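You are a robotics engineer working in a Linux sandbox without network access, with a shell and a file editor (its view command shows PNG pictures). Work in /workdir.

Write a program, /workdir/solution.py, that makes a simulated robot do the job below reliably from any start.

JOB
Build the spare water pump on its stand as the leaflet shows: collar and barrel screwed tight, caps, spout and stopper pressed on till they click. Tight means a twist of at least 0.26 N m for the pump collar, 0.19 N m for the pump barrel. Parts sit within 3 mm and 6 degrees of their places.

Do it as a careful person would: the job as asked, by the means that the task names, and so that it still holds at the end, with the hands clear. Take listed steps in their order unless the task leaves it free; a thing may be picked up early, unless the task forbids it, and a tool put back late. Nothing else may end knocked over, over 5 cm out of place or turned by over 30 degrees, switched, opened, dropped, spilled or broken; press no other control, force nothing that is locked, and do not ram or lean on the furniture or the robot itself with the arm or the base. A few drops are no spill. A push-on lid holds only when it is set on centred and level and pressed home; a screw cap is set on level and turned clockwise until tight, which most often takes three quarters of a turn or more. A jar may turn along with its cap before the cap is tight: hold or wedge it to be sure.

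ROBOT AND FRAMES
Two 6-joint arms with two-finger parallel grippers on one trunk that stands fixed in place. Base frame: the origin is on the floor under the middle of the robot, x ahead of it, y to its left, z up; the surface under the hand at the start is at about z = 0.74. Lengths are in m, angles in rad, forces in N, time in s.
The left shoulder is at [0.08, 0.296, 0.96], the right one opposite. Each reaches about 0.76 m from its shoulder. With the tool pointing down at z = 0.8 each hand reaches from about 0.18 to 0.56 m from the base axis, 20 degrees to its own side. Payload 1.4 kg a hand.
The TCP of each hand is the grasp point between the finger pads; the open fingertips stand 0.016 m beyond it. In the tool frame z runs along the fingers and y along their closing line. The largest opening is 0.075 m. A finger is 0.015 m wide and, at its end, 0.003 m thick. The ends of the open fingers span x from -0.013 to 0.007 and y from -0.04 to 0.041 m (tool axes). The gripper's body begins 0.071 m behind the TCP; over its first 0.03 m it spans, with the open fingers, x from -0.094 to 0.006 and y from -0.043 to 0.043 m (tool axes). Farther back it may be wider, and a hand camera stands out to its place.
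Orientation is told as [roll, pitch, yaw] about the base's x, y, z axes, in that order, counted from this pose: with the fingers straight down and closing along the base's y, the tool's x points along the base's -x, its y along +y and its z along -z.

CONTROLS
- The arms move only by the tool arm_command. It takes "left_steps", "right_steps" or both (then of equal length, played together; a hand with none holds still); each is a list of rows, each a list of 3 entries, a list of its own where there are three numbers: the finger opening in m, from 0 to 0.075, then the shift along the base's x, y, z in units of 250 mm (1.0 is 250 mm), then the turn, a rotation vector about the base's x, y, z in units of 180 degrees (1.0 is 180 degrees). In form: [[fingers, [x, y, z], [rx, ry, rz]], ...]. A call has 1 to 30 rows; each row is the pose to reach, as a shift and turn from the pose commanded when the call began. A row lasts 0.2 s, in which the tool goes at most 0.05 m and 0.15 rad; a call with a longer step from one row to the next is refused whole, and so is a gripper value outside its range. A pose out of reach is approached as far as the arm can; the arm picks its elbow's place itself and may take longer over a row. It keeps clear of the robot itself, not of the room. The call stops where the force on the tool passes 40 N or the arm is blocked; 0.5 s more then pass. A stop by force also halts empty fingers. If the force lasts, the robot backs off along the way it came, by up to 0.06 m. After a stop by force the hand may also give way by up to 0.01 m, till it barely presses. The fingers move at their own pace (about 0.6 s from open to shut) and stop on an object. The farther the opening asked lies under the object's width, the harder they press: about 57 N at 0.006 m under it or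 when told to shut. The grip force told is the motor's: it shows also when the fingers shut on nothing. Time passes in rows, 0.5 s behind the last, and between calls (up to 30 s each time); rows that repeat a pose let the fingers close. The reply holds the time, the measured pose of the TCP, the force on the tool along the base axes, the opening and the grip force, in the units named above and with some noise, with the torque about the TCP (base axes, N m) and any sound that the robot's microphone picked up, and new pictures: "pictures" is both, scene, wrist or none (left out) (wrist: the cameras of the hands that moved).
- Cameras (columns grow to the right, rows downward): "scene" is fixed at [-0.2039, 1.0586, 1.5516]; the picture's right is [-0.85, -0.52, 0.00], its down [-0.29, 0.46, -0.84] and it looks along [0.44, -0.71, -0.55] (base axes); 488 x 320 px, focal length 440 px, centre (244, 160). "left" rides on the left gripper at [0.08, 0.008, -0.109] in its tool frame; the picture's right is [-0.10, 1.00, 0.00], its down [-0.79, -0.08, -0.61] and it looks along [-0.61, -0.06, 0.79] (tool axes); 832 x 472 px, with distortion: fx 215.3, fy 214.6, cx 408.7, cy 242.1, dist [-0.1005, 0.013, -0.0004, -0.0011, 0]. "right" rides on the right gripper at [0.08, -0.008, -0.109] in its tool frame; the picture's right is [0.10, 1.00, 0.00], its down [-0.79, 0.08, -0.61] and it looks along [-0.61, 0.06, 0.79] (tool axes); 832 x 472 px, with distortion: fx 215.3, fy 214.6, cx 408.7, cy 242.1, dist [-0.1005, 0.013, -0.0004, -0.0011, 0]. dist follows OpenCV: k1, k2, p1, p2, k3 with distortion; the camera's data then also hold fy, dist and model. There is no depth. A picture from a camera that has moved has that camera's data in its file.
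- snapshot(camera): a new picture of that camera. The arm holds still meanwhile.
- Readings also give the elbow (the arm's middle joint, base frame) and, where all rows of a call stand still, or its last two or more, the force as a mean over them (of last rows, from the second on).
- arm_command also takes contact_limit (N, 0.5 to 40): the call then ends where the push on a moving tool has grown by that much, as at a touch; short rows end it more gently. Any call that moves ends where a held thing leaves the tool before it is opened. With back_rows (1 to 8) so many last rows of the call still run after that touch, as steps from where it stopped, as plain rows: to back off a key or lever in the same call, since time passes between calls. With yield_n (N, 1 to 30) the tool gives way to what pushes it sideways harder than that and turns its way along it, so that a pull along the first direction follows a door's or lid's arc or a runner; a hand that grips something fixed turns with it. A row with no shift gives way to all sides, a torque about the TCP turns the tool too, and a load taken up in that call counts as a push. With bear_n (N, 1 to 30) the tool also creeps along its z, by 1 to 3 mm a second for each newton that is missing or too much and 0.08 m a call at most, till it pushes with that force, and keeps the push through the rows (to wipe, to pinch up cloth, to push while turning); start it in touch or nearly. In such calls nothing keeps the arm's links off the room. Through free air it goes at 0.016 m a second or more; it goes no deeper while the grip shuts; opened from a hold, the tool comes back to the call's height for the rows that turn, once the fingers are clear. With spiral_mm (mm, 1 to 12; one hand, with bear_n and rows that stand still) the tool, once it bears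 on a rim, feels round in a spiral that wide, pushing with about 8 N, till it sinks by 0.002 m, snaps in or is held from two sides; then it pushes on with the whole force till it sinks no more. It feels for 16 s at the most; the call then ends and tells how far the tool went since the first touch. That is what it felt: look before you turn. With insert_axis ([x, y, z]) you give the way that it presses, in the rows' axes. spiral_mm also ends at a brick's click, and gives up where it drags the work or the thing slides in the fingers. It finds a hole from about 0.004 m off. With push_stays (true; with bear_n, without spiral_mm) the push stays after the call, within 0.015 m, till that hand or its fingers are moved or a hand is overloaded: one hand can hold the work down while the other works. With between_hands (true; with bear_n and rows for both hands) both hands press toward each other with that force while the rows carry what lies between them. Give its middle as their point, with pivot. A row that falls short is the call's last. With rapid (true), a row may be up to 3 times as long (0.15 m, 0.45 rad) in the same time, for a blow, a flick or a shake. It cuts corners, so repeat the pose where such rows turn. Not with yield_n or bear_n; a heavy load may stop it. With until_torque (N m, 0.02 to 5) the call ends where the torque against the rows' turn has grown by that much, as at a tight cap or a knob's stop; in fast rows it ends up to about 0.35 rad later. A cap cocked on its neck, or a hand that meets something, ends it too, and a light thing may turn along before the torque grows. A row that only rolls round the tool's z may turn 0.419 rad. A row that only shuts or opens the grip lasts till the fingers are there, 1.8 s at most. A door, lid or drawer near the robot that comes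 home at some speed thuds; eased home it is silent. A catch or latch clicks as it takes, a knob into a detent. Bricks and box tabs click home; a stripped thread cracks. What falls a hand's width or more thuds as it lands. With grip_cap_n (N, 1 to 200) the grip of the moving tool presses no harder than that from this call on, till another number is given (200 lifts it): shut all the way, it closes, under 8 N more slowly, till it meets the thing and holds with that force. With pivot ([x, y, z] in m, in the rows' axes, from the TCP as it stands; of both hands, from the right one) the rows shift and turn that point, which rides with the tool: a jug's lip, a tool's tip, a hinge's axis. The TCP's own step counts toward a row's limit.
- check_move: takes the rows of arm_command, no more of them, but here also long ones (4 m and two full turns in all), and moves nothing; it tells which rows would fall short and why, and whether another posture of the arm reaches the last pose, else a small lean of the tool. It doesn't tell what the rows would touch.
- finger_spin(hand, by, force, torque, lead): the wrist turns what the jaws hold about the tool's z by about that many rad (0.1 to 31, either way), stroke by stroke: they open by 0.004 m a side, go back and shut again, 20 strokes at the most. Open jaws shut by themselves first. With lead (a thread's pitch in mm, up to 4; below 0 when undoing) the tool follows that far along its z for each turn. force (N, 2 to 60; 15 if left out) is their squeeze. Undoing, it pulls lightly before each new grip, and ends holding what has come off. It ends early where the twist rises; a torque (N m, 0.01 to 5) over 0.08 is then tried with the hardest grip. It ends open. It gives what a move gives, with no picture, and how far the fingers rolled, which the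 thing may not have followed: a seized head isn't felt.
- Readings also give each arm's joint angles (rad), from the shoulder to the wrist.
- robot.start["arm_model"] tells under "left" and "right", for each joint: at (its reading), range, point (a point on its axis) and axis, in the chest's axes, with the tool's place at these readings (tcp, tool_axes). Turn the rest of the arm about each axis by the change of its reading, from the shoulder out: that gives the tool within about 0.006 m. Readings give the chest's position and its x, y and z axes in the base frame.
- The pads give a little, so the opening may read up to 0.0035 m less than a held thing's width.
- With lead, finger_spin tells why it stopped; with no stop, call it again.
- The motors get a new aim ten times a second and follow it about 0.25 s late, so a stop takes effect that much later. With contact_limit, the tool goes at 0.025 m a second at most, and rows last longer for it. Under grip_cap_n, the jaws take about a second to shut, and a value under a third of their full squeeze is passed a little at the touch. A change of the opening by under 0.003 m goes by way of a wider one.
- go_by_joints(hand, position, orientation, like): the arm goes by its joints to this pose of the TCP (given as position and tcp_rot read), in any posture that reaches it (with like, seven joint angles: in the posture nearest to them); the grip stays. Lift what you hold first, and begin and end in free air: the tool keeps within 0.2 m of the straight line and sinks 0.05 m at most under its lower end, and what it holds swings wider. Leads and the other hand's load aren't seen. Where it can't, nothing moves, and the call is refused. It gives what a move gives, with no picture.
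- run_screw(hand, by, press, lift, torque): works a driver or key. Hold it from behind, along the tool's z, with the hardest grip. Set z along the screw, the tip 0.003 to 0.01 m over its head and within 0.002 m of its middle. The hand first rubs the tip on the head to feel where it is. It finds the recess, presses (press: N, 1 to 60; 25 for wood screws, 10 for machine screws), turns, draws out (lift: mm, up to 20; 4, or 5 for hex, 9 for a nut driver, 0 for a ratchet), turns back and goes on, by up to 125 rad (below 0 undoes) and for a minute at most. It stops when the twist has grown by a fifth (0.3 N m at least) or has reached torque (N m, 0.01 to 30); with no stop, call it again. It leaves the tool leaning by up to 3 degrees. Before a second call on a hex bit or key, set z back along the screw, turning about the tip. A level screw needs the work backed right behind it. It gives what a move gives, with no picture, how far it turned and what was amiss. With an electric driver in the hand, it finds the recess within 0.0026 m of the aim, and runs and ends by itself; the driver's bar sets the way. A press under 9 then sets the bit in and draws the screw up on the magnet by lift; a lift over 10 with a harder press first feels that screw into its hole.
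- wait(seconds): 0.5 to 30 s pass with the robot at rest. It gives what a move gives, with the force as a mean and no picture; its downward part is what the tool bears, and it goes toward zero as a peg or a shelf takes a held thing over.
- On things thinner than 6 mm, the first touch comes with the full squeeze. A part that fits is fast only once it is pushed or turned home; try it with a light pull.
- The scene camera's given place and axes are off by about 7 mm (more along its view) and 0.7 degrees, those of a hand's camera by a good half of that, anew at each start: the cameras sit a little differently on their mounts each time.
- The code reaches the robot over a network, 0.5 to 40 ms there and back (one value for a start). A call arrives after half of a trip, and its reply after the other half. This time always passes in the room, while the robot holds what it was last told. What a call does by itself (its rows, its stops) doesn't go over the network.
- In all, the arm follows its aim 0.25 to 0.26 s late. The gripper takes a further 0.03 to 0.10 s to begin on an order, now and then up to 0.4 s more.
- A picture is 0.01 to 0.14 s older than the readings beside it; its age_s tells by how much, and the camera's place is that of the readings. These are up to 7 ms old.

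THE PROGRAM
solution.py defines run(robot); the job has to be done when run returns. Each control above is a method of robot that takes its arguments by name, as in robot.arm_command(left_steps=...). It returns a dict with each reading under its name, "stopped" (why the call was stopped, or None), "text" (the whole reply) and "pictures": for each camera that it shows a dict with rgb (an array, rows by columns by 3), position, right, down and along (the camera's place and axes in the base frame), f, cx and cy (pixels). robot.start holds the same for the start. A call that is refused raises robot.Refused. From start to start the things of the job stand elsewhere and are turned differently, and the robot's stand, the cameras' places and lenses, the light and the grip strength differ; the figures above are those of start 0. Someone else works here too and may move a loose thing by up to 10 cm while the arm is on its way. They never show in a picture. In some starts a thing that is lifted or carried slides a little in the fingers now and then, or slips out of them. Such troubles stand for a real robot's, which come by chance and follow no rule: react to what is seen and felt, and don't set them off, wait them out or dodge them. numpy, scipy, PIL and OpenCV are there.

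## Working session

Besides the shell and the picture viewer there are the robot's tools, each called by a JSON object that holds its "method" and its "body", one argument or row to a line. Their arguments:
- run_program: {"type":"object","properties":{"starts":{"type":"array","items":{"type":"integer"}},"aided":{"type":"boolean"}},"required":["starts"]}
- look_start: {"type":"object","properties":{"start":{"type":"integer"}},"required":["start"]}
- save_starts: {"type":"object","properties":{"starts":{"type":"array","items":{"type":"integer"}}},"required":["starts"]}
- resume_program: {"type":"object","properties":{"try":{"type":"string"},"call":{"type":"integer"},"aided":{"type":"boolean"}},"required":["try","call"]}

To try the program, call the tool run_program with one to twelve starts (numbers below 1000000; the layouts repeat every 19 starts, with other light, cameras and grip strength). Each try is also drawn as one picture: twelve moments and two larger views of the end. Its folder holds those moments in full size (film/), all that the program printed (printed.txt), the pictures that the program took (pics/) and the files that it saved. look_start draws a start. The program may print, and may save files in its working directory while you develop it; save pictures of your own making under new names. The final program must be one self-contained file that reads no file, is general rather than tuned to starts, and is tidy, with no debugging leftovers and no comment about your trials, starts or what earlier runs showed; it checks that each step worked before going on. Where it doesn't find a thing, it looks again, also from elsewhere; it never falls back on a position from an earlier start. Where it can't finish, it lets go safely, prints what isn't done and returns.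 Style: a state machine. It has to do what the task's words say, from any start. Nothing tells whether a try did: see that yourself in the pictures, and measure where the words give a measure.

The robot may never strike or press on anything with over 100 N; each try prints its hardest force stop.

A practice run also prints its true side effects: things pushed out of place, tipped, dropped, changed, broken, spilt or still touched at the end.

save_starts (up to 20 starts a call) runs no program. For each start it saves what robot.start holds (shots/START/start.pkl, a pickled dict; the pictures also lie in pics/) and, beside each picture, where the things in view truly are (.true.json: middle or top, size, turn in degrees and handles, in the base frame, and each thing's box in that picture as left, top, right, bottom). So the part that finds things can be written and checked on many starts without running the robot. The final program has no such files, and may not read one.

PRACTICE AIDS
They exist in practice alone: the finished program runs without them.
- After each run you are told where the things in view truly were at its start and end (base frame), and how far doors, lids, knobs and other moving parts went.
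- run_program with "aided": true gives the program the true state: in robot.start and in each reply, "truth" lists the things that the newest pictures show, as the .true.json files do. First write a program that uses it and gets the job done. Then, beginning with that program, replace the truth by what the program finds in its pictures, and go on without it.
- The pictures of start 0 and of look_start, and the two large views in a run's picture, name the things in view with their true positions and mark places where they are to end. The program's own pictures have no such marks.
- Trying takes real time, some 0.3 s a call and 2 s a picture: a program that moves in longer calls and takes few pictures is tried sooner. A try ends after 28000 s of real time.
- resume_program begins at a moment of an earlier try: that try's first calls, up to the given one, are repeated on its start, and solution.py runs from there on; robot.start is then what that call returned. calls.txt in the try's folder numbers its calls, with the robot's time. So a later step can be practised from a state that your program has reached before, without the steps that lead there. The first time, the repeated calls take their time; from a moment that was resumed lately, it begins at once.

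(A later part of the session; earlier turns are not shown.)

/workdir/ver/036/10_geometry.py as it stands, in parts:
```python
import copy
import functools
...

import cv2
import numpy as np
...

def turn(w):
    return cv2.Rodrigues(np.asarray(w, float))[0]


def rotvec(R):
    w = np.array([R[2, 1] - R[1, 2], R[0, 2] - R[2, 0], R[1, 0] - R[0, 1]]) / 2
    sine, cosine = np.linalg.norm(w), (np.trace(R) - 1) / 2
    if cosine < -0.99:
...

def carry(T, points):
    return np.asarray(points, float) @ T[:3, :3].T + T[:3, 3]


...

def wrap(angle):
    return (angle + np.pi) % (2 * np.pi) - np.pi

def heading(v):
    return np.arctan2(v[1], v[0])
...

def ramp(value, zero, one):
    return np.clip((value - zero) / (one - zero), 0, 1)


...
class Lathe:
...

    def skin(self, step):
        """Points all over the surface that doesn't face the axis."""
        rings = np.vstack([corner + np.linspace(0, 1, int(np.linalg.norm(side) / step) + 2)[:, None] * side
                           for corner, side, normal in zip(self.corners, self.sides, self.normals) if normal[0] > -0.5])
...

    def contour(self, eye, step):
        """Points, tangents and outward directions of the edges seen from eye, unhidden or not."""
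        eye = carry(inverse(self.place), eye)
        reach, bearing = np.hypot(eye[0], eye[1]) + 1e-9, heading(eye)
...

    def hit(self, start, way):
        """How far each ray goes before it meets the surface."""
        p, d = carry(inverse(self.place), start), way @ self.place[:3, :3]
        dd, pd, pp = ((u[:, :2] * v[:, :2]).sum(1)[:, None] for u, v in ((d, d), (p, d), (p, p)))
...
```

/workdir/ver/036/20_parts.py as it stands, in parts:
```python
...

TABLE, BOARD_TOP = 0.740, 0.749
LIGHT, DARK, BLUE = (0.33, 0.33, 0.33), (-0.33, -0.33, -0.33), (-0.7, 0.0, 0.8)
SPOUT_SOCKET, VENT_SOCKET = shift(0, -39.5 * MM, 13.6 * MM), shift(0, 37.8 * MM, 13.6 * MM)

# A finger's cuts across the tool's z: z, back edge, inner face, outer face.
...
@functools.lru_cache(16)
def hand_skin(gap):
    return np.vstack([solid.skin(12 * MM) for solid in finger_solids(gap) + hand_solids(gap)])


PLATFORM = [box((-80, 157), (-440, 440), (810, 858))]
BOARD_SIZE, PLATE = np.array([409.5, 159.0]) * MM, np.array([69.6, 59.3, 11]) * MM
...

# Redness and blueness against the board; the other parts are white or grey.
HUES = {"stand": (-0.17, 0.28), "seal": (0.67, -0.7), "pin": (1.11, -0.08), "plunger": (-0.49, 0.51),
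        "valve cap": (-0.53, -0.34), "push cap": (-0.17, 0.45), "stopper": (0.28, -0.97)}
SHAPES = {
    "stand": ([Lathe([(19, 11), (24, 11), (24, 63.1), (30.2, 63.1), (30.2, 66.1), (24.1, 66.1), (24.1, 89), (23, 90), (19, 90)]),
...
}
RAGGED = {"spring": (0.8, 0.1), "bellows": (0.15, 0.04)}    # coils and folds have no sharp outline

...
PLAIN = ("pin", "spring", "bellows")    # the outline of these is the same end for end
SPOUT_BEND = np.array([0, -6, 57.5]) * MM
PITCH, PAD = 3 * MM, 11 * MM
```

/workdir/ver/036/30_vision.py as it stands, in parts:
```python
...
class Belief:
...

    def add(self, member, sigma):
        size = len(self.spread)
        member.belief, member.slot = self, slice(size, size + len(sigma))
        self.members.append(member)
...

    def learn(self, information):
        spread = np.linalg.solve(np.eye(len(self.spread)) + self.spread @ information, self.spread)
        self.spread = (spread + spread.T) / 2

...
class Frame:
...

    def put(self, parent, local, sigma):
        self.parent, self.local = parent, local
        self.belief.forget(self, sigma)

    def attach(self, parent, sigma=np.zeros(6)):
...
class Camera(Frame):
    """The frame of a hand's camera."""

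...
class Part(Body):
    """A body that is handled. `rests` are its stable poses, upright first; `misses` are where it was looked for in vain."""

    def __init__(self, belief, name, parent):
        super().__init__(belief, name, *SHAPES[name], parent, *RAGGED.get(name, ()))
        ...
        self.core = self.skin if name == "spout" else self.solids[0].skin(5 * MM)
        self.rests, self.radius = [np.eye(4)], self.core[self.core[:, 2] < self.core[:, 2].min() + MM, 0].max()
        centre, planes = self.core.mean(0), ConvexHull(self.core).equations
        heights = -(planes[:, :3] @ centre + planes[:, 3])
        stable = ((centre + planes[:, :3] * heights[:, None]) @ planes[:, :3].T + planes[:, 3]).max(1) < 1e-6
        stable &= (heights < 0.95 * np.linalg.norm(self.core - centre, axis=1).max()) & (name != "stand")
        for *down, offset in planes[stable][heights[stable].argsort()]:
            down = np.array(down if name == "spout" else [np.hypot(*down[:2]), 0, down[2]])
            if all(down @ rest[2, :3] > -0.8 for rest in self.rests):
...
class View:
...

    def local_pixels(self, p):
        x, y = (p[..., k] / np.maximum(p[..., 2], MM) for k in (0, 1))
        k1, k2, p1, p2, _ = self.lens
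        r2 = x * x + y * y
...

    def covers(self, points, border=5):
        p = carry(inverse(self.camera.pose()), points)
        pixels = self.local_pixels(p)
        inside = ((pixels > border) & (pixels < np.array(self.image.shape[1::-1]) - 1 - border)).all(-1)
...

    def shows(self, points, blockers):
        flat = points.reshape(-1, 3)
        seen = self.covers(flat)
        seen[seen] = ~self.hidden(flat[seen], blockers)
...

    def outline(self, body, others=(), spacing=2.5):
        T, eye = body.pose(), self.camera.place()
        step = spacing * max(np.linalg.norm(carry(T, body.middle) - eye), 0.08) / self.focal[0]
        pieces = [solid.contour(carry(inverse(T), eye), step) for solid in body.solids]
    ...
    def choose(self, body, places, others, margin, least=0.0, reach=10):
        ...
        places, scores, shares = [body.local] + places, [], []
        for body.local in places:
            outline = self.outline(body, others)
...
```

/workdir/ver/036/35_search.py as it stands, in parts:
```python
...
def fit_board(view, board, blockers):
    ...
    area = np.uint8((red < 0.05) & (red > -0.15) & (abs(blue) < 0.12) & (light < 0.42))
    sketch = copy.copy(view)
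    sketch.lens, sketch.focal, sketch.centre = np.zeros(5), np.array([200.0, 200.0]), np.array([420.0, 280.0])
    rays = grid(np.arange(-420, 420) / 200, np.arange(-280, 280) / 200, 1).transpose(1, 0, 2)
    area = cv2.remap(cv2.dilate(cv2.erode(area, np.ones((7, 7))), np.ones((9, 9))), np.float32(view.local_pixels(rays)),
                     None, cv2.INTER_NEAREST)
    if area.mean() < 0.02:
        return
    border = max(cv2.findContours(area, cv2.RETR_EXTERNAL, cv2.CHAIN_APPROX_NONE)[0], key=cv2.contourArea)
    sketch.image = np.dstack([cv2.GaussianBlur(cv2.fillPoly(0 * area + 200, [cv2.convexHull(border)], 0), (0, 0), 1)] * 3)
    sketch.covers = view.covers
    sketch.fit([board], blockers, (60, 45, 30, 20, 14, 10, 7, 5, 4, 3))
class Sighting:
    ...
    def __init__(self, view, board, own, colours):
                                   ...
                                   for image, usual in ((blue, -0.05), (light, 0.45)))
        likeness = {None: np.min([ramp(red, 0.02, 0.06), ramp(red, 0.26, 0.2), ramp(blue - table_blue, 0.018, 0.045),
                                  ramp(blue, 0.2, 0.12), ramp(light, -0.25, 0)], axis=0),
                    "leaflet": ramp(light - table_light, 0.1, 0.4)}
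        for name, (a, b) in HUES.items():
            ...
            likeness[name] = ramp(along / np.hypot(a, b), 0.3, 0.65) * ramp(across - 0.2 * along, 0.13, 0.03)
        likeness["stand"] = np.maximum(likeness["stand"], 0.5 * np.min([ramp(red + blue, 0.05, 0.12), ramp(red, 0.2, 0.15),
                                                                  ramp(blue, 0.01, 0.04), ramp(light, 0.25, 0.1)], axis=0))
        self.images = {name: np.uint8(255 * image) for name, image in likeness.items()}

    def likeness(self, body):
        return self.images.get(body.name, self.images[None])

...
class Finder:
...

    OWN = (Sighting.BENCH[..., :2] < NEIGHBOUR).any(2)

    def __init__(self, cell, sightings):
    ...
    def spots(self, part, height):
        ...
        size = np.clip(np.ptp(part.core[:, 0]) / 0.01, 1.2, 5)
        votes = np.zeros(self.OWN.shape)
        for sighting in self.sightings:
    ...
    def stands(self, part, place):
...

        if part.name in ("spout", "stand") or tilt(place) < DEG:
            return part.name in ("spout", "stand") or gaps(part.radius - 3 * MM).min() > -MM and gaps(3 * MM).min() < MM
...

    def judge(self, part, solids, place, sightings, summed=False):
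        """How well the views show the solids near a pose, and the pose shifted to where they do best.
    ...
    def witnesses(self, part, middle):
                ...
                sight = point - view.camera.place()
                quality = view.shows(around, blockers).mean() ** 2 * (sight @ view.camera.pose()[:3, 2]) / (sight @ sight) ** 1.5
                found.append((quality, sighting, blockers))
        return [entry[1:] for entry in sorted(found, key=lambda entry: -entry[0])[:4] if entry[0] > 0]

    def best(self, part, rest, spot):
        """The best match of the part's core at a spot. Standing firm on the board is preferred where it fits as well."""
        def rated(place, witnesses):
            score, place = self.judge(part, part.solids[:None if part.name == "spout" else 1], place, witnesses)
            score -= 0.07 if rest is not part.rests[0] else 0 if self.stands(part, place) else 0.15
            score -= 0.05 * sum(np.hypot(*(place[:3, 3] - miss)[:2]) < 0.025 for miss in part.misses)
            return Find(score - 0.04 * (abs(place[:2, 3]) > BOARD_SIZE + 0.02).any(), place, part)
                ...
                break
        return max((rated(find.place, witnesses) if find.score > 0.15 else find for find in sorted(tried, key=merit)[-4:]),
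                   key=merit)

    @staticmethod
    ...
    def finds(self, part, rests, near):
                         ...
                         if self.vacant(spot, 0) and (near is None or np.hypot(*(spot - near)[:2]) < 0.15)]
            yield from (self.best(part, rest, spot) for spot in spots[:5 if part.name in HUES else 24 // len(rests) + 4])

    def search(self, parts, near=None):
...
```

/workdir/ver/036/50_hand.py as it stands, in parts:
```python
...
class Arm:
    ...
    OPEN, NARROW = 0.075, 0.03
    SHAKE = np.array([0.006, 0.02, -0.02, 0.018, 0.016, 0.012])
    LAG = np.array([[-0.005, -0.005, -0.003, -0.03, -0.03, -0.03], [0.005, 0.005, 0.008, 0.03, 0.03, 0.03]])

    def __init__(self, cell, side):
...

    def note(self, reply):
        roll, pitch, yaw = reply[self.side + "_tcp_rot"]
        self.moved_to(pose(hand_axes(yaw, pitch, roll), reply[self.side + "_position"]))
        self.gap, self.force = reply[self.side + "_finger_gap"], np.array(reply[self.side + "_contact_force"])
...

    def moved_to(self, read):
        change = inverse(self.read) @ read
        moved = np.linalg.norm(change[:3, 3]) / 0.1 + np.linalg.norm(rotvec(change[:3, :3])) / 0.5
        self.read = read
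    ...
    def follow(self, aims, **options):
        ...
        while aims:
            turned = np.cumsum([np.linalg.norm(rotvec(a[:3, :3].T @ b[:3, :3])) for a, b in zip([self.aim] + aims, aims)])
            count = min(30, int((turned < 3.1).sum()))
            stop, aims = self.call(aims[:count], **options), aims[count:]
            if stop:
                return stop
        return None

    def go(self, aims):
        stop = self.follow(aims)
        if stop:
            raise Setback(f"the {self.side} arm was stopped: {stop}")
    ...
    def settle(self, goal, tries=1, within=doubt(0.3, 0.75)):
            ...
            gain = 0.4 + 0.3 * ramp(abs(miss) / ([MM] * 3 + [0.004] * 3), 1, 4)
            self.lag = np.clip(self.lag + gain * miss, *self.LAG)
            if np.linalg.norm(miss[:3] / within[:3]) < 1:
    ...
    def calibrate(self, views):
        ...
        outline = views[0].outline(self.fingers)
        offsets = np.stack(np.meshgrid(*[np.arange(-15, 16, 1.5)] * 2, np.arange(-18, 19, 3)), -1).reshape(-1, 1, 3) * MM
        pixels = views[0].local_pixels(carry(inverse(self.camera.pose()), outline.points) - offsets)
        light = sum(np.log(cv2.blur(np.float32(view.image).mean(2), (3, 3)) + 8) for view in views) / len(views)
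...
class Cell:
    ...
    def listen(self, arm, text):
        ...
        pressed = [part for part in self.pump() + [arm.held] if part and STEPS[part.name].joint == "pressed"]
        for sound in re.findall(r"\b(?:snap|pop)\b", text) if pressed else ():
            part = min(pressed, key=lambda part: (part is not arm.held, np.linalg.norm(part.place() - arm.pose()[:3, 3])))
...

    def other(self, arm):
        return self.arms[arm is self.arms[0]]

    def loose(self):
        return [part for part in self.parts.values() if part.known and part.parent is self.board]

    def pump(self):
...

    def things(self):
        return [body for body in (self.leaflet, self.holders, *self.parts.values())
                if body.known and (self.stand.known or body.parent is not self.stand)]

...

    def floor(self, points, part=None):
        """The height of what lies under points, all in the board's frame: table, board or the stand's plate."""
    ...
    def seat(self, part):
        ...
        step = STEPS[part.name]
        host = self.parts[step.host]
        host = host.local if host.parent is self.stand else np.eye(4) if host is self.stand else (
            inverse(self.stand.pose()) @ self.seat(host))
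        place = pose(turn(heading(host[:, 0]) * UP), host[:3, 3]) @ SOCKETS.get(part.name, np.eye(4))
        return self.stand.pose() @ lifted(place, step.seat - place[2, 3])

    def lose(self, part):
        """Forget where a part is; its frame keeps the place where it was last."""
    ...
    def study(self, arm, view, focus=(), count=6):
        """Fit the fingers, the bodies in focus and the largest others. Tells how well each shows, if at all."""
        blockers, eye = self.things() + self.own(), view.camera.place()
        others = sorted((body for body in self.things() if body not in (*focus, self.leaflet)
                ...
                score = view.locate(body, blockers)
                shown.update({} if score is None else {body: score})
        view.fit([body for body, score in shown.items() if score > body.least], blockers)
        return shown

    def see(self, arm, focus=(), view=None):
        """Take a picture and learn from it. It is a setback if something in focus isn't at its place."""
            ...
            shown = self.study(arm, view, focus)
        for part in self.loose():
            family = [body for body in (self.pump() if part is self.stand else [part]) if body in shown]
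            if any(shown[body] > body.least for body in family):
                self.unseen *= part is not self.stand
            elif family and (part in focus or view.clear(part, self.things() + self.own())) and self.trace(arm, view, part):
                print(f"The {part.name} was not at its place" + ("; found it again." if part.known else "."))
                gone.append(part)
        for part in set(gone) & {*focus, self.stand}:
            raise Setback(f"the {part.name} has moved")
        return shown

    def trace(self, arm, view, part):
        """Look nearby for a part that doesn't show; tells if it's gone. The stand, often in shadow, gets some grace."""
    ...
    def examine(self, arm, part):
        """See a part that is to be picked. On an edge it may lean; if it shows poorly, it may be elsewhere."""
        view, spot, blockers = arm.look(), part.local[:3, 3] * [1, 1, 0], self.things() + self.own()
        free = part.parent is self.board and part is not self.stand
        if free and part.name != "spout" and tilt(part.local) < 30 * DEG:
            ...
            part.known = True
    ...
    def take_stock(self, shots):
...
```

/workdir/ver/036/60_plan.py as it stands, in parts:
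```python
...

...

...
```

```bash
cd /workdir/dev; pkill -f dump.py; cat > same.py <<'EOF'
from replay import *
def same(run):
    G=version(None); P=Player(run,9999); worst=[0,0]
    class W:
        start=P.start; Refused=P.Refused
        def __getattr__(s,name):
            def f(**kw):
                o=getattr(P,name)(**kw); old=P.R[P.n][1]; assert set(old)==set(kw),(P.n,old.keys(),kw.keys())
                for k,v in kw.items():
                    if k.endswith('steps'):
                        a,b=([[r[0],*r[1],*r[2]] for r in x] for x in(v,old[k]))
                        if len(a)!=len(b): print(run,'LEN',P.n,len(a),len(b)); raise Stop
                        d=np.abs(np.subtract(a,b)).max()
                        if d>worst[0]: worst[:]=d,P.n
                    elif v!=old[k]: print(run,'ARG',P.n,k,v,old[k]); raise Stop
                return o
            return f
    out=[]; G['print']=lambda *a: out.append(a[0])
    try: G['run'](W())
    except Stop: pass
    print(run,P.n,len(P.R)-1,'worst %.2g at %d'%tuple(worst),[o for o in out if 'in place' not in o],flush=True)
for r in sys.argv[1:]: same(r)
EOF
cat > e41.py <<'EOF'
from ed import *
# ---- head
between('10','import copy','import cv2','''"""Builds the spare water pump on its stand, step by step as the leaflet shows.

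The parts are known by their shapes and colours. The hands' cameras find them on the bench, and each later picture
refines one joint estimate of all poses and of the errors of the soft arms. One hand carries a part while the other
watches from the side. The state machine is the class Job, at the end of the file.
"""

import copy
import functools
import heapq
import itertools
import os
import re
from collections import Counter, namedtuple

os.environ.setdefault("OPENBLAS_NUM_THREADS", "1")    # the matrices are too small to gain from threads

''')
between('10','def wrap(','def heading','')
sub('10','''def turn(w):
''','''def turn(w):
    """The rotation matrix of a rotation vector."""
''')
sub('10','''def rotvec(R):
''','''def rotvec(R):
    """The rotation vector of a rotation matrix."""
''')
sub('10','''def carry(T, points):
''','''def carry(T, points):
    """Points given in the frame T, in the frame that T is given in."""
''')
sub('10','''def ramp(value, zero, one):
''','''def ramp(value, zero, one):
    """Rises from 0 to 1 as the value goes from `zero` to `one`."""
''')
sub('10','''    def skin(self, step):
        points = []''','''    def skin(self, step):
        """Points all over the surface."""
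        points = []''')
sub('10','''    def contour(self, eye, step):
        seen = self''','''    def contour(self, eye, step):
        """Points, tangents and outward directions of the outline seen from eye."""
        seen = self''')
sub('10','''    def hit(self, start, way):
        outside,''','''    def hit(self, start, way):
        """How far each ray goes before it meets the surface."""
        outside,''')
# ---- parts
sub('20','''TABLE, BOARD_TOP = 0.740, 0.749
LIGHT,''','''TABLE, BOARD_TOP = 0.740, 0.749

# A tint holds the weights of red, green and blue under which a thing is brighter than what is around it.
LIGHT,''')
sub('20','''def hand_skin(gap):
''','''def hand_skin(gap):
    """Points all over the hand."""
''')
between('20','PLATFORM = [','# Redness and','''PLATFORM = [box((-80, 157), (-440, 440), (810, 858))]    # the robot's own deck
BOARD_SIZE, PLATE = np.array([409.5, 159.0]) * MM, np.array([69.6, 59.3, 11]) * MM
BOARD = [box((-409.5, 409.5), (-159, 159), (-0.4, 0), spacing=2)]
LEAFLET = [Block([(x, y, z) for x in (-210.5, 210.5) for y, z in ((-96.3, 4), (54.8, 265.4), (96.3, 4))], spacing=2.5)]

# In the board's frame: the sleeves fixed to it, and the corner beyond which the bench holds other equipment.
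HOLDERS = [Lathe(cup(radius, height), shift(x * MM, y * MM))
           for x, y, radius, height in ((-330.5, 90.1, 13, 30), (320.6, -29.3, 9, 11.5),
                                        (240.3, 0.2, 10.6, 16.4), (240.3, -70, 8, 30))]
SPOUT_HOLDER = shift(240.3 * MM, 0.2 * MM, 3 * MM)
NEIGHBOUR = (0.48, 0.2)

''')
between('20','SHAPES = {','RAGGED =','''
# The solids of each part, standing upright on its foot, and its tint.
SHAPES = {
    "stand": ([Lathe([(19, 11), (24, 11), (24, 63.1), (30.2, 63.1), (30.2, 66.1), (24.1, 66.1), (24.1, 89), (23, 90),
                      (19, 90)]),
               box((-69.6, 69.6), (-59.3, 59.3), (0, 11), tint=DARK, spacing=1.5)], (-0.5, 0.1, 0.7)),
    "seal": ([Lathe([(12.7, 0), (18, 0), (18, 8.8), (23.7, 8.8), (23.7, 10.8), (12.7, 10.8)])], (0.8, 0.0, -0.7)),
    "collar": ([Lathe([(25, 0), (28.5, 0), (28.5, 19.5), (27.7, 20.3), (23.8, 20.3), (23.8, 28.9), (23.2, 29.5),
                       (20.9, 29.5), (20.9, 19.4), (8.1, 19.4), (8.1, 16.4), (25, 16.4)]),
                Lathe(cup(8.5, 20, 5.4, 2, 0.5), SPOUT_SOCKET), Lathe(cup(6.9, 20, 3.8, 2, 0.5), VENT_SOCKET)], LIGHT),
    "tube": ([Lathe([(0, 0), (7.6, 0), (7.6, 70), (13.6, 70), (13.6, 73.5), (10.6, 73.5), (10.6, 83.5), (7.3, 83.5),
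                     (7.3, 74), (0, 74)])], LIGHT),
    "pin": ([Lathe(cup(6.5, 18))], (0.9, -0.5, -0.4)),
    "valve cap": ([Lathe([(11, 0), (13.4, 0), (13.4, 21.9), (12.4, 22.9), (2.2, 22.9), (2.2, 19), (11, 19)])],
                  (-0.7, 0.9, -0.2)),
    "spring": ([Lathe(cup(16, 34, 14.4, chamfer=0.4))], LIGHT),
    "bellows": ([Lathe([(18, 0), (20.1, 0), (20.1, 37.9), (18.3, 39.7), (0, 39.7), (0, 37), (18, 37)])], LIGHT),
    "plunger": ([Lathe([(20.5, 0), (23.5, 0), (23.5, 8.8), (16.8, 8.8), (16.8, 39.2), (16.2, 39.8), (0, 39.8),
                        (0, 6.5), (20.5, 6.5)])], BLUE),
    "barrel": ([Lathe([(25, 0), (27.6, 0), (27.6, 48.5), (26.1, 50), (17.4, 50), (17.4, 46.5), (25, 46.5)])], LIGHT),
    "push cap": ([Lathe([(17.2, 0), (21.5, 0), (21.5, 13), (18, 16.6), (0, 16.6), (0, 10), (17.2, 10)])],
                 (-0.6, -0.4, 1.0)),
    "spout": (spout_solids(), LIGHT),
    "stopper": ([Lathe([(0, 0), (3.3, 0), (3.3, 8.7), (6.8, 8.7), (6.8, 22.2), (5, 24), (0, 24)])], (0.5, 0.4, -0.9)),
}
''')
between('20','SPOUT_BEND =',None,'''SPOUT_BEND = np.array([0, -6, 57.5]) * MM    # a second place to take the spout
LEAD = 3 * MM    # how far the screwed parts go down in one turn
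PAD = 11 * MM    # how far beyond the TCP the pads take a part
''')
sub('70','-PITCH * turned','-LEAD * turned')
# ---- vision
sub('30','''    """A body that is handled. `rests` are its stable poses, upright first; `misses` are where it was looked for in vain."""''','''    """A body that is handled.

    `rests` are its stable poses, the upright one first; `misses` are the places where it was looked for in vain."""''')
sub('30','''        self.rests, self.radius = [np.eye(4)], self.core[self.core[:, 2] < self.core[:, 2].min() + MM, 0].max()
        centre, planes = self.core.mean(0), ConvexHull(self.core).equations
''','''        self.radius = self.core[self.core[:, 2] < self.core[:, 2].min() + MM, 0].max()
        self.rests = [np.eye(4)]
        if name != "stand":
            self.find_rests()

    def find_rests(self):
        """Add a pose for each clearly different face of the hull that the part's middle stands firmly over."""
        centre, planes = self.core.mean(0), ConvexHull(self.core).equations
''')
sub('30','''(heights < 0.95 * np.linalg.norm(self.core - centre, axis=1).max()) & (name != "stand")''','''heights < 0.95 * np.linalg.norm(self.core - centre, axis=1).max()''')
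sub('30','''down if name == "spout" else''','''down if self.name == "spout" else''')
sub('30','''    def add(self, member, sigma):
''','''    def add(self, member, sigma):
        """Give a new member its slot in the state."""
''')
sub('30','''    def learn(self, information):
''','''    def learn(self, information):
        """Narrow the spread by some evidence."""
''')
sub('30','''    def put(self, parent, local, sigma):
        self.parent, self.local = parent, local
''','''    def put(self, parent, local, sigma):
        """Set the frame anew, forgetting what was known about it."""
        self.parent, self.local = parent, local
''')
sub('30','''    """The frame of a hand's camera."""''','''    """The frame of a hand's camera, and the colour in which it last saw the board."""''')
sub('30','''    def local_pixels(self, p):
''','''    def local_pixels(self, p):
        """The pixels of points given in the camera's frame."""
''')
sub('30','''    def covers(self, points, border=5):
''','''    def covers(self, points, border=5):
        """Which points lie in the picture, and near enough to be of use."""
''')
sub('30','''    def shows(self, points, blockers):
''','''    def shows(self, points, blockers):
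        """Which points are in the picture and not hidden."""
''')
sub('30','''    def outline(self, body, others=(), spacing=2.5):
''','''    def outline(self, body, others=(), spacing=2.5):
        """The edges that the body should show where it is believed to be, `spacing` pixels apart."""
''')
# ---- search
sub('35','''    area = cv2.remap(cv2.dilate(cv2.erode(area, np.ones((7, 7))), np.ones((9, 9))), np.float32(view.local_pixels(rays)),
                     None, cv2.INTER_NEAREST)
''','''    area = cv2.dilate(cv2.erode(area, np.ones((7, 7))), np.ones((9, 9)))
    area = cv2.remap(area, np.float32(view.local_pixels(rays)), None, cv2.INTER_NEAREST)
''')
sub('35','''    sketch.image = np.dstack([cv2.GaussianBlur(cv2.fillPoly(0 * area + 200, [cv2.convexHull(border)], 0), (0, 0), 1)] * 3)
''','''    drawing = cv2.fillPoly(np.full_like(area, 200), [cv2.convexHull(border)], 0)
    sketch.image = np.dstack([cv2.GaussianBlur(drawing, (0, 0), 1)] * 3)
''')
sub('35','''    sketch = copy.copy(view)
''','''    sketch = copy.copy(view)    # the same view without distortion, where the area's convex hull is drawn
''')
between('35','''        likeness["stand"] = np.maximum''','''        self.images =''','''        plate = np.min([ramp(red + blue, 0.05, 0.12), ramp(red, 0.2, 0.15), ramp(blue, 0.01, 0.04),
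                        ramp(light, 0.25, 0.1)], axis=0)
        likeness["stand"] = np.maximum(likeness["stand"], 0.5 * plate)
''')
sub('35','likeness = {None: np.min([ramp(red, 0.02, 0.06), ramp(red, 0.26, 0.2), ramp(blue - table_blue, 0.018, 0.045),\n                                  ramp(blue, 0.2, 0.12), ramp(light, -0.25, 0)], axis=0),\n                    "leaflet": ramp(light - table_light, 0.1, 0.4)}',
'grey = np.min([ramp(red, 0.02, 0.06), ramp(red, 0.26, 0.2), ramp(blue - table_blue, 0.018, 0.045),\n                       ramp(blue, 0.2, 0.12), ramp(light, -0.25, 0)], axis=0)\n        likeness = {"grey": grey, "leaflet": ramp(light - table_light, 0.1, 0.4)}')
sub('35','self.images[None]','self.images["grey"]')
between('35','''        if part.name in ("spout", "stand") or tilt''','''    def judge(''','''        if part.name in ("spout", "stand"):
            return True
        if tilt(place) < DEG:
            return gaps(part.radius - 3 * MM).min() > -MM and gaps(3 * MM).min() < MM
        high_side = carry(place, RING)[:, 2].argmax()
        return gaps(5 * MM).max() > 2 * MM and gaps(part.radius + 2 * MM)[high_side] < 9 * MM

''')
sub('35','''                quality = view.shows(around, blockers).mean() ** 2 * (sight @ view.camera.pose()[:3, 2]) / (sight @ sight) ** 1.5
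                found.append((quality, sighting, blockers))
''','''                area = (sight @ view.camera.pose()[:3, 2]) / (sight @ sight) ** 1.5
                found.append((view.shows(around, blockers).mean() ** 2 * area, sighting, blockers))
''')
sub('35','''"""The best match of the part's core at a spot. Standing firm on the board is preferred where it fits as well."""''','''"""The best match of the part's core at a spot. Standing firm on the board is preferred if it fits as well."""''')
sub('35','''            score -= 0.07 if rest is not part.rests[0] else 0 if self.stands(part, place) else 0.15
''','''            if rest is not part.rests[0]:
                score -= 0.07
            elif not self.stands(part, place):
                score -= 0.15
''')
sub('35','''        return max((rated(find.place, witnesses) if find.score > 0.15 else find for find in sorted(tried, key=merit)[-4:]),
                   key=merit)
''','''        leaders = sorted(tried, key=merit)[-4:]
        return max((rated(find.place, witnesses) if find.score > 0.15 else find for find in leaders), key=merit)
''')
sub('35','''            yield from (self.best(part, rest, spot) for spot in spots[:5 if part.name in HUES else 24 // len(rests) + 4])
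''','''            for spot in spots[:5 if part.name in HUES else 24 // len(rests) + 4]:
                yield self.best(part, rest, spot)
''')
sub('35','''    OWN = (Sighting.BENCH[..., :2] < NEIGHBOUR).any(2)
''','''    WORKPLACE = (Sighting.BENCH[..., :2] < NEIGHBOUR).any(2)
''')
sub('35','self.OWN','self.WORKPLACE',0)
# ---- hand
sub('50','''            turned = np.cumsum([np.linalg.norm(rotvec(a[:3, :3].T @ b[:3, :3])) for a, b in zip([self.aim] + aims, aims)])
            count = min(30, int((turned < 3.1).sum()))
''','''            turns = [np.linalg.norm(rotvec(a[:3, :3].T @ b[:3, :3])) for a, b in zip([self.aim] + aims, aims)]
            count = min(30, int((np.cumsum(turns) < 3.1).sum()))
''')
sub('50','''        offsets = np.stack(np.meshgrid(*[np.arange(-15, 16, 1.5)] * 2, np.arange(-18, 19, 3)), -1).reshape(-1, 1, 3) * MM
''','''        across, along = np.arange(-15, 16, 1.5), np.arange(-18, 19, 3)
        offsets = np.stack(np.meshgrid(across, across, along), -1).reshape(-1, 1, 3) * MM
''')
between('50','''        for sound in re.findall''','''    def other(''','''        if not pressed:
            return
        part = min(pressed, key=lambda part: (part is not arm.held, np.linalg.norm(part.place() - arm.tool.place())))
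        for sound in re.findall(r"\\b(?:snap|pop)\\b", text):
            self.clicked = self.clicked | {part} if sound == "snap" else self.clicked - {part}

''')
sub('50','''                shown.update({} if score is None else {body: score})
''','''                if score is not None:
                    shown[body] = score
''')
between('50','''        for part in self.loose():
            family''','''        return shown

    def trace(''','''        for part in self.loose():
            family = [body for body in (self.pump() if part is self.stand else [part]) if body in shown]
            if any(shown[body] > body.least for body in family):
                if part is self.stand:
                    self.unseen = 0
            elif family and (part in focus or view.clear(part, self.blockers())) and self.trace(arm, view, part):
                print(f"The {part.name} was not at its place" + ("; found it again." if part.known else "."))
                gone.append(part)
        for part in gone:
            if part in focus or part is self.stand:
                raise Setback(f"the {part.name} has moved")
''')
sub('50','self.things() + self.own()','self.blockers()',0)
sub('50','''    def floor(self, points''','''    def blockers(self):
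        """All that may hide something in a picture."""
        return self.things() + self.own()

    def floor(self, points''')
sub('50','''            places = [finder.spun(part, find.place) for find in finder.finds(part, part.rests, spot) if find.score > 0.33]
''','''            places = [finder.spun(part, find.place) for find in finder.finds(part, part.rests, spot)
                      if find.score > 0.33]
''')
sub('50','''"""See a part that is to be picked. On an edge it may lean; if it shows poorly, it may be elsewhere."""''','''"""See a part that is to be picked.

        On an edge it may lean, if it shows poorly it may be elsewhere, and the bellows may be end for end."""''')
between('50','''        host = self.parts[step.host]
''','''        return self.stand.pose() @ lifted(place''','''        host = self.parts[step.host]
        if host is self.stand:
            base = np.eye(4)
        else:
            base = host.local if host.parent is self.stand else inverse(self.stand.pose()) @ self.seat(host)
        place = pose(turn(heading(base[:, 0]) * UP), base[:3, 3]) @ SOCKETS.get(part.name, np.eye(4))
''')
sub('50','''        for arm in () if self.leaflet.known else self.arms:
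            arm.calibrate([view for owner, view in replay() if owner is arm])
''','''        if not self.leaflet.known:
            for arm in self.arms:
                arm.calibrate([view for owner, view in replay() if owner is arm])
''')
sub('50','''    def loose(self):
''','''    def loose(self):
        """The known parts that rest on the bench."""
''')
sub('50','''    def things(self):
''','''    def things(self):
        """All bodies whose places are known, apart from the robot and the board."""
''')
sub('50','''    def note(self, reply):
        roll,''','''    def note(self, reply):
        """Take the arm's readings from a reply."""
        roll,''')
sub('50','''    def moved_to(self, read):
''','''    def moved_to(self, read):
        """Note a new pose as read; the small errors of the last one hold less the farther it is."""
''')
sub('50','''    def go(self, aims):
''','''    def go(self, aims):
        """Like follow, but a stop is a setback."""
''')
sub('50','''    SHAKE = np.array([0.006, 0.02, -0.02, 0.018, 0.016, 0.012])
    LAG = np.array([[-0.005, -0.005, -0.003, -0.03, -0.03, -0.03], [0.005, 0.005, 0.008, 0.03, 0.03, 0.03]])
''','''    SHAKE = np.array([0.006, 0.02, -0.02, 0.018, 0.016, 0.012])    # enough to overcome each joint's friction
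    LAG_LIMITS = np.array([[-0.005, -0.005, -0.003, -0.03, -0.03, -0.03], [0.005, 0.005, 0.008, 0.03, 0.03, 0.03]])
''')
sub('50','*self.LAG)','*self.LAG_LIMITS)')
EOF
python e41.py && cat > e42.py <<'EOF'
from ed import *
# ---- plan
between('60','''    FENCE = np.vstack''','''    RIM = BOARD''','''    FENCE = np.vstack([np.linspace((*a, z), (*b, z), count) for z in np.arange(0, 0.18, 0.02)
                       for x, y in [(NEIGHBOUR[0], NEIGHBOUR[1] + 0.3 * z)]
                       for a, b, count in (((-0.7, 0.42), (x, 0.42), 60), ((x, 0.42), (x, y), 12),
                                           ((x, y), (0.7, y), 12))])
''')
between('60','''        columns = [each.kinematics''','''        self.points = np.vstack''','''        columns = [each.kinematics.base * [1, 1, 0] + z * UP for each in cell.arms for z in np.arange(0.86, 1.02, 0.03)]
        limbs = np.vstack([columns, self.MAST, other.kinematics.links(other.joints(), 1)])
        clouds += [(self.DECK, self.FAR), (carry(board, self.FENCE), self.FAR),
                   (carry(other.pose(), hand_skin(round(other.gap, 2))), self.FAR), (limbs, (self.LINK + 0.01, 0.015))]
''')
sub('60','''            wanted = np.min([spare - 0.25 + care * self.apart(tool, end) * np.array([25, 40]) for end, spare in ends], 0)
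''','''            wanted = np.min([spare - 0.25 + care * self.apart(tool, end) * np.array([25, 40])
                             for end, spare in ends], axis=0)
''')
between('60','''                stretch = None if node in paths''','''            if 1 in paths:
''','''                if node in paths:
                    continue
                stretch = self.stretch(nodes[parent], nodes[node], ends, care) if node else []
                if stretch is not None:
                    paths[node] = paths.get(parent, []) + stretch
                    for onward in set(range(len(nodes))) - set(paths):
                        total = done + self.length(nodes[node], nodes[onward]) + 0.03
                        heapq.heappush(queue, (total + self.length(nodes[onward], nodes[1]), total, onward, node))
''')
sub('60','_, cost, node, parent = heapq','_, done, node, parent = heapq')
sub('60','''    return np.inf if room < 0.04 else (1 - ramp(room, 0.03, 0.3)) ** 2 + 0.2 * (joints[4] - np.pi / 2) ** 2 + 0.05 * joints[5] ** 2
''','''    if room < 0.04:
        return np.inf
    return (1 - ramp(room, 0.03, 0.3)) ** 2 + 0.2 * (joints[4] - np.pi / 2) ** 2 + 0.05 * joints[5] ** 2
''')
between('60','''    def seat(self, part, stand=None''','''    def spin_prices''','''    def seat(self, part, prices=None, collar=None):
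        """The site of the part's place on the pump; given a pose of the collar's axes, on the pump as it will be."""
        cell, step = self.cell, STEPS[part.name]

        def place():
            if collar is None:
                return lifted(cell.seat(part), step.early)
            return lifted(collar @ SOCKETS[part.name], step.seat - SOCKETS[part.name][2, 3])

        close = self.pump_skin(part) if collar is None else [
            carry(lifted(collar, STEPS[name].seat), cell.parts[name].skin) for name in ("collar", "barrel", "push cap")]
        way = (step.mouth - step.seat - step.early + 0.022) * UP
        if part.name in SOCKETS:
            way = way + 0.012 * place()[:3, :3] @ unit(SOCKETS[part.name][:3, 3] * [1, 1, 0])
        return Site(cell, part, place, way, prices, close, seat=True)

''')
sub('60','def spin_prices(self, stand):','def spin_prices(self):')
sub('60','costs = np.zeros(len(SPINS))\n','stand, costs = self.cell.stand.pose(), np.zeros(len(SPINS))\n')
sub('60','[self.seat(part, stand, spin)]','[self.seat(part, collar=stand @ spin)]')
sub('60','self.seat(part, prices=prices)','self.seat(part, prices)')
sub('70','self.planner.spin_prices(cell.stand.pose())','self.planner.spin_prices()')
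sub('60','''        stand = self.cell.stand
        return self.reaches(stand.local[:3, 3]).min() < self.NEAR + 0.025 and self.spin_prices(stand.pose()).min() < 8
''','''        return self.reaches(self.cell.stand.local[:3, 3]).min() < self.NEAR + 0.025 and self.spin_prices().min() < 8
''')
sub('60','''        costs[(free < 0.012) | (np.ptp''','''        costs[(free < 0.012) | (np.ptp''')
sub('60','''        costs = (20 * np.maximum(far - 0.46, 0) + 3 * (1 - ramp(free, 0.012, 0.07)) ** 2 + 10 * np.maximum(0.3 - near, 0)
                 + 3 * ramp(''','''        costs = (20 * np.maximum(far - 0.46, 0) + 3 * (1 - ramp(free, 0.012, 0.07)) ** 2
                 + 10 * np.maximum(0.3 - near, 0)
                 + 3 * ramp(''')
sub('60','''        for sites in self.stopovers(part) if starts and best.cost > self.RELAY + 1.2 else ():
''','''        if not starts or best.cost <= self.RELAY + 1.2:
            return best
        for sites in self.stopovers(part):
''')
sub('60','''        for k, part in enumerate(parts):
            if k and part in cell.loose() and part.name != "spout" and np.hypot(*(part.place() - cell.stand.place())[:2]) < 0.25:
''','''        for k, part in enumerate(parts[1:], 1):
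            near = np.hypot(*(part.place() - cell.stand.place())[:2]) < 0.25
            if near and part in cell.loose() and part.name != "spout":
''')
sub('60','''        for point, reach in zip(self.SPOTS[(near < self.NEAR) & (near > 0.31)], far[(near < self.NEAR) & (near > 0.31)]):
''','''        handy = (near < self.NEAR) & (near > 0.31)
        for point, reach in zip(self.SPOTS[handy], far[handy]):
''')
sub('60','''                options.append((len(blockers) + 5 * np.linalg.norm(point - stand.local[:3, 3]) + 6 * reach, place, blockers))
''','''                price = len(blockers) + 5 * np.linalg.norm(point - stand.local[:3, 3]) + 6 * reach
                options.append((price, place, blockers))
''')
between('60','''        site, turning = (Site''','''        if not options:''','''        site, turning = (Site(self.cell, part, level, way, close=self.pump_skin(part))
                         for way in (0.034 * UP, self.rise(part)))
        upright, options = [hold.tool for hold in holds(part) if hold.tool[2, 2] < -0.999], []
        for arm, hold, spin in itertools.product(self.cell.arms, upright, SPINS if part.round else SPINS[:1]):
            (rating, opening), steps = site.rating(arm, level() @ spin @ hold), 0
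            if rating == np.inf:
                continue
            while steps < 12 and turning.rating(arm, level() @ spin @ SPINS[-steps - 1] @ hold)[0] < np.inf:
                steps += 1
            if steps > 2:
                options.append(Stroke(rating - steps + 20 * np.linalg.norm(arm.tool.place() - part.place()),
                                      Stance(0, arm, hold, site, spin, opening), steps * 15 * DEG))
''')
sub('60','''            options += [Hold(price, tool)] if price < np.inf else []
''','''            if price < np.inf:
                options.append(Option(price, tool))
''')
sub('60','''        blockers = [body for body in cell.things() + [cell.platform, other.fingers, other.hand] if body is not other.held]
''','''        blockers = [body for body in cell.things() if body is not other.held]
        blockers += [cell.platform, other.fingers, other.hand]
''')
sub('60','''                found.append(Hold(price + 6 * hidden(eye, around + 0.03 * unit(eye - point), blockers).mean(), tool))
''','''                found.append(Option(price + 6 * hidden(eye, around + 0.03 * unit(eye - point), blockers).mean(), tool))
''')
sub('60','Hold = namedtuple("Hold", "cost tool")','Option = namedtuple("Option", "cost tool")')
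sub('60','found.append(Hold(abs','found.append(Option(abs')
sub('60','''    def source(self, part, more=()):
''','''    def source(self, part, more=()):
        """The site at which the part is now."""
''')
sub('60','''    def anyhow(self, part):
''','''    def anyhow(self, part):
        """Each hold with each arm, wherever the part is; those that were tried before cost more."""
''')
sub('60','''    def stance(self, arm, hold):
''','''    def stance(self, arm, hold):
        """The best of the part's spins for an arm with a given hold."""
''')
sub('60','''    def distances(self, points):
''','''    def distances(self, points):
        """How far points are from the nearest piece, at the least; negative inside it."""
''')
sub('60','''    OPENINGS = ((0.018, 0), (0.012, 0.15), (0.008, 0.4), (0.005, 1.0))
''','''    OPENINGS = ((0.018, 0), (0.012, 0.15), (0.008, 0.4), (0.005, 1.0))    # beyond the part's width, and their prices
''')
sub('60','''    RELAY, NEAR = 2.5, 0.405
''','''    RELAY = 2.5    # the cost of putting a part down and taking it anew
    NEAR = 0.405    # within this distance of its base an arm can screw from above
''')
sub('60','''    LINK, HIGHEST = 0.05, BOARD_TOP + 0.088
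''','''    LINK, HIGHEST = 0.05, BOARD_TOP + 0.088    # the radius of the arm's links; the top of the tallest loose part
''')
# ---- job
between('70','''    survey -> plan ->''','''    # Arm, place''','''    survey, search   find the parts, at first and whenever one is missing
    plan             choose the next step of the leaflet
    arrange, slide   bring the stand within reach
    pick, unblock    take a part, or make room to take it
    deliver          lead on to set_down, to take it anew, or to fit, to put it on the pump
    screw            turn the collar or the barrel until it is tight
    check            see that the step has worked, then back to plan
    recover          follows a setback in any state
    finish, give_up  clear the hands and tell the outcome"""

''')
sub('70','''    TIGHT, PATIENCE = 0.3, 18
''','''    TIGHT = 0.3    # the twist in N m that ends a stroke; the stroke that confirms it needs half as much again
    PATIENCE = 18    # attempts at one step
''')
sub('70','''    def survey(self):
''','''    def survey(self):
        """Find the board, look over the whole bench, and find the parts."""
''')
sub('70','''        for arm in () if self.holder() else cell.arms:
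            self.park(cell.other(arm))
            self.watch(arm, self.todo[0].place(), [], arm.camera.place())
            shots.append(self.shot(arm))
''','''        if not self.holder():
            for arm in cell.arms:
                self.park(cell.other(arm))
                self.watch(arm, self.todo[0].place(), [], arm.camera.place())
                shots.append(self.shot(arm))
''')
sub('70','''        if not (part.known and cell.stand.known) or not self.searches and len(cell.things()) < len(STEPS) + 2:
''','''        all_known = all(each.known for each in cell.parts.values())
        if not (part.known and cell.stand.known and (all_known or self.searches)):
''')
sub('70','''        for later in self.planner.hemmed(self.todo) if part.name == "tube" else ():
            self.errand = functools.partial(self.planner.aside, later)
            if later not in self.cleared and self.errand().cost < np.inf:
                self.cleared.add(later)
                return self.pick
''','''        if part.name == "tube":    # from here on the pump grows tall
            for later in self.planner.hemmed(self.todo):
                self.errand = functools.partial(self.planner.aside, later)
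                if later not in self.cleared and self.errand().cost < np.inf:
                    self.cleared.add(later)
                    return self.pick
''')
sub('70','''        for place, blockers in [] if self.slid or planner.workable() else planner.berths()[:30]:
''','''        berths = [] if self.slid or planner.workable() else planner.berths()[:30]
        for place, blockers in berths:
''')
sub('70','''    def pick(self):
''','''    def pick(self):
        """Take and lift the part of the present errand, and see how it sits in the fingers."""
''')
sub('70','''        for other in () if self.blocked else sorted(distances, key=distances.get):
            self.errand = functools.partial(self.planner.aside, other)
            if distances[other] < 0.12 and self.errand().cost < np.inf:
''','''        for other in sorted(distances, key=distances.get):
            self.errand = functools.partial(self.planner.aside, other)
            if not self.blocked and distances[other] < 0.12 and self.errand().cost < np.inf:
''')
sub('70','''        for way in reversed(ways) if self.misfits > 2 and part.name != "spout" else ways:
''','''        if self.misfits > 2 and part.name != "spout":
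            ways.reverse()
        for way in ways:
''')
sub('70','''    def set_down(self):
''','''    def set_down(self):
        """Put the held part on the board and see that it stays there."""
''')
sub('70','''        cell.belief.loosen(cell.parts[step.host], doubt(0.3, 0.2, 0.2, 1.5) * (part.name in SOCKETS))
        cell.belief.loosen(cell.stand, doubt(1.5, 0, 0, 1.5) * (self.misfits > 1))
''','''        if part.name in SOCKETS:
            cell.belief.loosen(cell.parts[step.host], doubt(0.3, 0.2, 0.2, 1.5))
        if self.misfits > 1:
            cell.belief.loosen(cell.stand, doubt(1.5, 0, 0, 1.5))
''')
sub('70','''        cell.belief.loosen(cell.stand, doubt(1.5, 0, 0, 1.5) * bool(stop))
''','''        if stop:
            cell.belief.loosen(cell.stand, doubt(1.5, 0, 0, 1.5))
''')
sub('70','until_torque=self.TIGHT + 0.15 * self.resisted','until_torque=round(self.TIGHT * (1.5 if self.resisted else 1), 2)')
sub('70','''"""Whether a part has clicked on the right way round, or else is centred, level and less than `over` too high."""''','''"""Whether a part has clicked on the right way round, or else is centred, level and under `over` too high."""''')
sub('70','''    def finish(self):
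''','''    def finish(self):
        """Clear the hands."""
''')
sub('70','''    def close_on(self, stance):
''','''    def close_on(self, stance):
        """Lower the open hand around a part, shut it, and check the opening against the part's width."""
''')
sub('70','''    def take(self, stance):
''','''    def take(self, stance):
        """Go to a part and grip it."""
''')
sub('70','''    def put_away(self):
''','''    def put_away(self):
        """Set down what is held at any free place."""
''')
sub('70','''    def shot(self, arm):
''','''    def shot(self, arm):
        """A picture, kept with its arm and the readings."""
''')
sub('70','''    def travel(self, arm, goal):
''','''    def travel(self, arm, goal):
        """Move an arm through free air."""
''')
sub('70','''    def run(self):
''','''    def run(self):
        """Go from state to state. Whatever goes wrong, a refused call included, is met as a setback."""
''')
EOF
python e42.py; cd ..; awk 'length>120{print FILENAME":"FNR": "$0}' src/*.py; cd dev; sed -i 's/==old\[k\]/==old[k]/; s/elif v!=old\[k\]:/elif (abs(v-old[k])>1e-9 if not isinstance(v,str) else v!=old[k]):/' same.py
grep -q "def wrap" lab.py || cat >> lab.py <<'EOF'
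def wrap(a): return (a+np.pi)%(2*np.pi)-np.pi
EOF
(python same.py 036_start67 036_start75 > /tmp/sA.txt 2>&1 &); python same.py 036_start69 036_start73; cat /tmp/sA.txt
```

```text
036_start69 587 587 worst 0 at 0 ['The stand has shifted.', 'The pump is built.']
036_start73 543 543 worst 0 at 0 ['The valve cap was not at its place; found it again.', 'Setback: the valve cap has moved.', 'The valve cap was not at its place; found it again.', 'Setback: the valve cap has moved.', "Setback: the bellows doesn't sit right.", 'The pump is built.']
036_start67 591 591 worst 0 at 0 ['The spring was not at its place.', 'The pump is built.']
```

```bash
cd /workdir/dev; cat /tmp/sA.txt | tail -1; cat > t82.py <<'EOF'
import sys
from dry import *
q=dry.__globals__['quick']
ST=[pickle.load(open(f'/workdir/ck/stock{n}.pkl','rb')) for n in range(19)]
def q2(seed,R):
    rng=np.random.default_rng(seed); a=rng.integers(19); cell=q(a,R); placed=[cell.holders,cell.parts['spout']]
    skin=lambda b: carry(b.local,b.skin)[:,:2]
    for name,p in cell.parts.items():
        if name=='spout': continue
        for k in range(500):
            T=ST[rng.integers(19)]['parts'][name]
            if tilt(T)<0.02 and abs(T[2,3])<0.002:
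                T=pose(t=np.r_[rng.normal(0,0.02,2),0])@T@pose(turn(rng.uniform(0,7)*UP))
                if (abs(carry(T,p.skin)[:,:2])>BOARD_SIZE).any(): continue
            p.local=T; W=carry(cell.board.pose(),carry(T,p.middle))
            if min(cKDTree(skin(b)).query(skin(p))[0].min() for b in placed)>0.014 and W[0]>0.195 and (np.linalg.norm((T-cell.stand.local)[:2,3])>0.07 or p is cell.stand) and min(np.hypot(*(W-x.kinematics.base)[:2]) for x in cell.arms)<0.62: break
        placed.append(p)
    return cell
dry.__globals__['quick']=q2
if __name__=='__main__':
    for s in sys.argv[1:]: dry(int(s))
EOF
cd ..; dev/build.sh; mkdir -p ver/037; cp src/*.py ver/037/; cp solution.py ver/037/solution.txt; cd dev; (nice -n 19 python t82.py $(seq 100 139) > /tmp/syn.txt 2>&1 &)
```

```text
036_start67 591 591 worst 0 at 0 ['The spring was not at its place.', 'The pump is built.']
2512 solution.py
```

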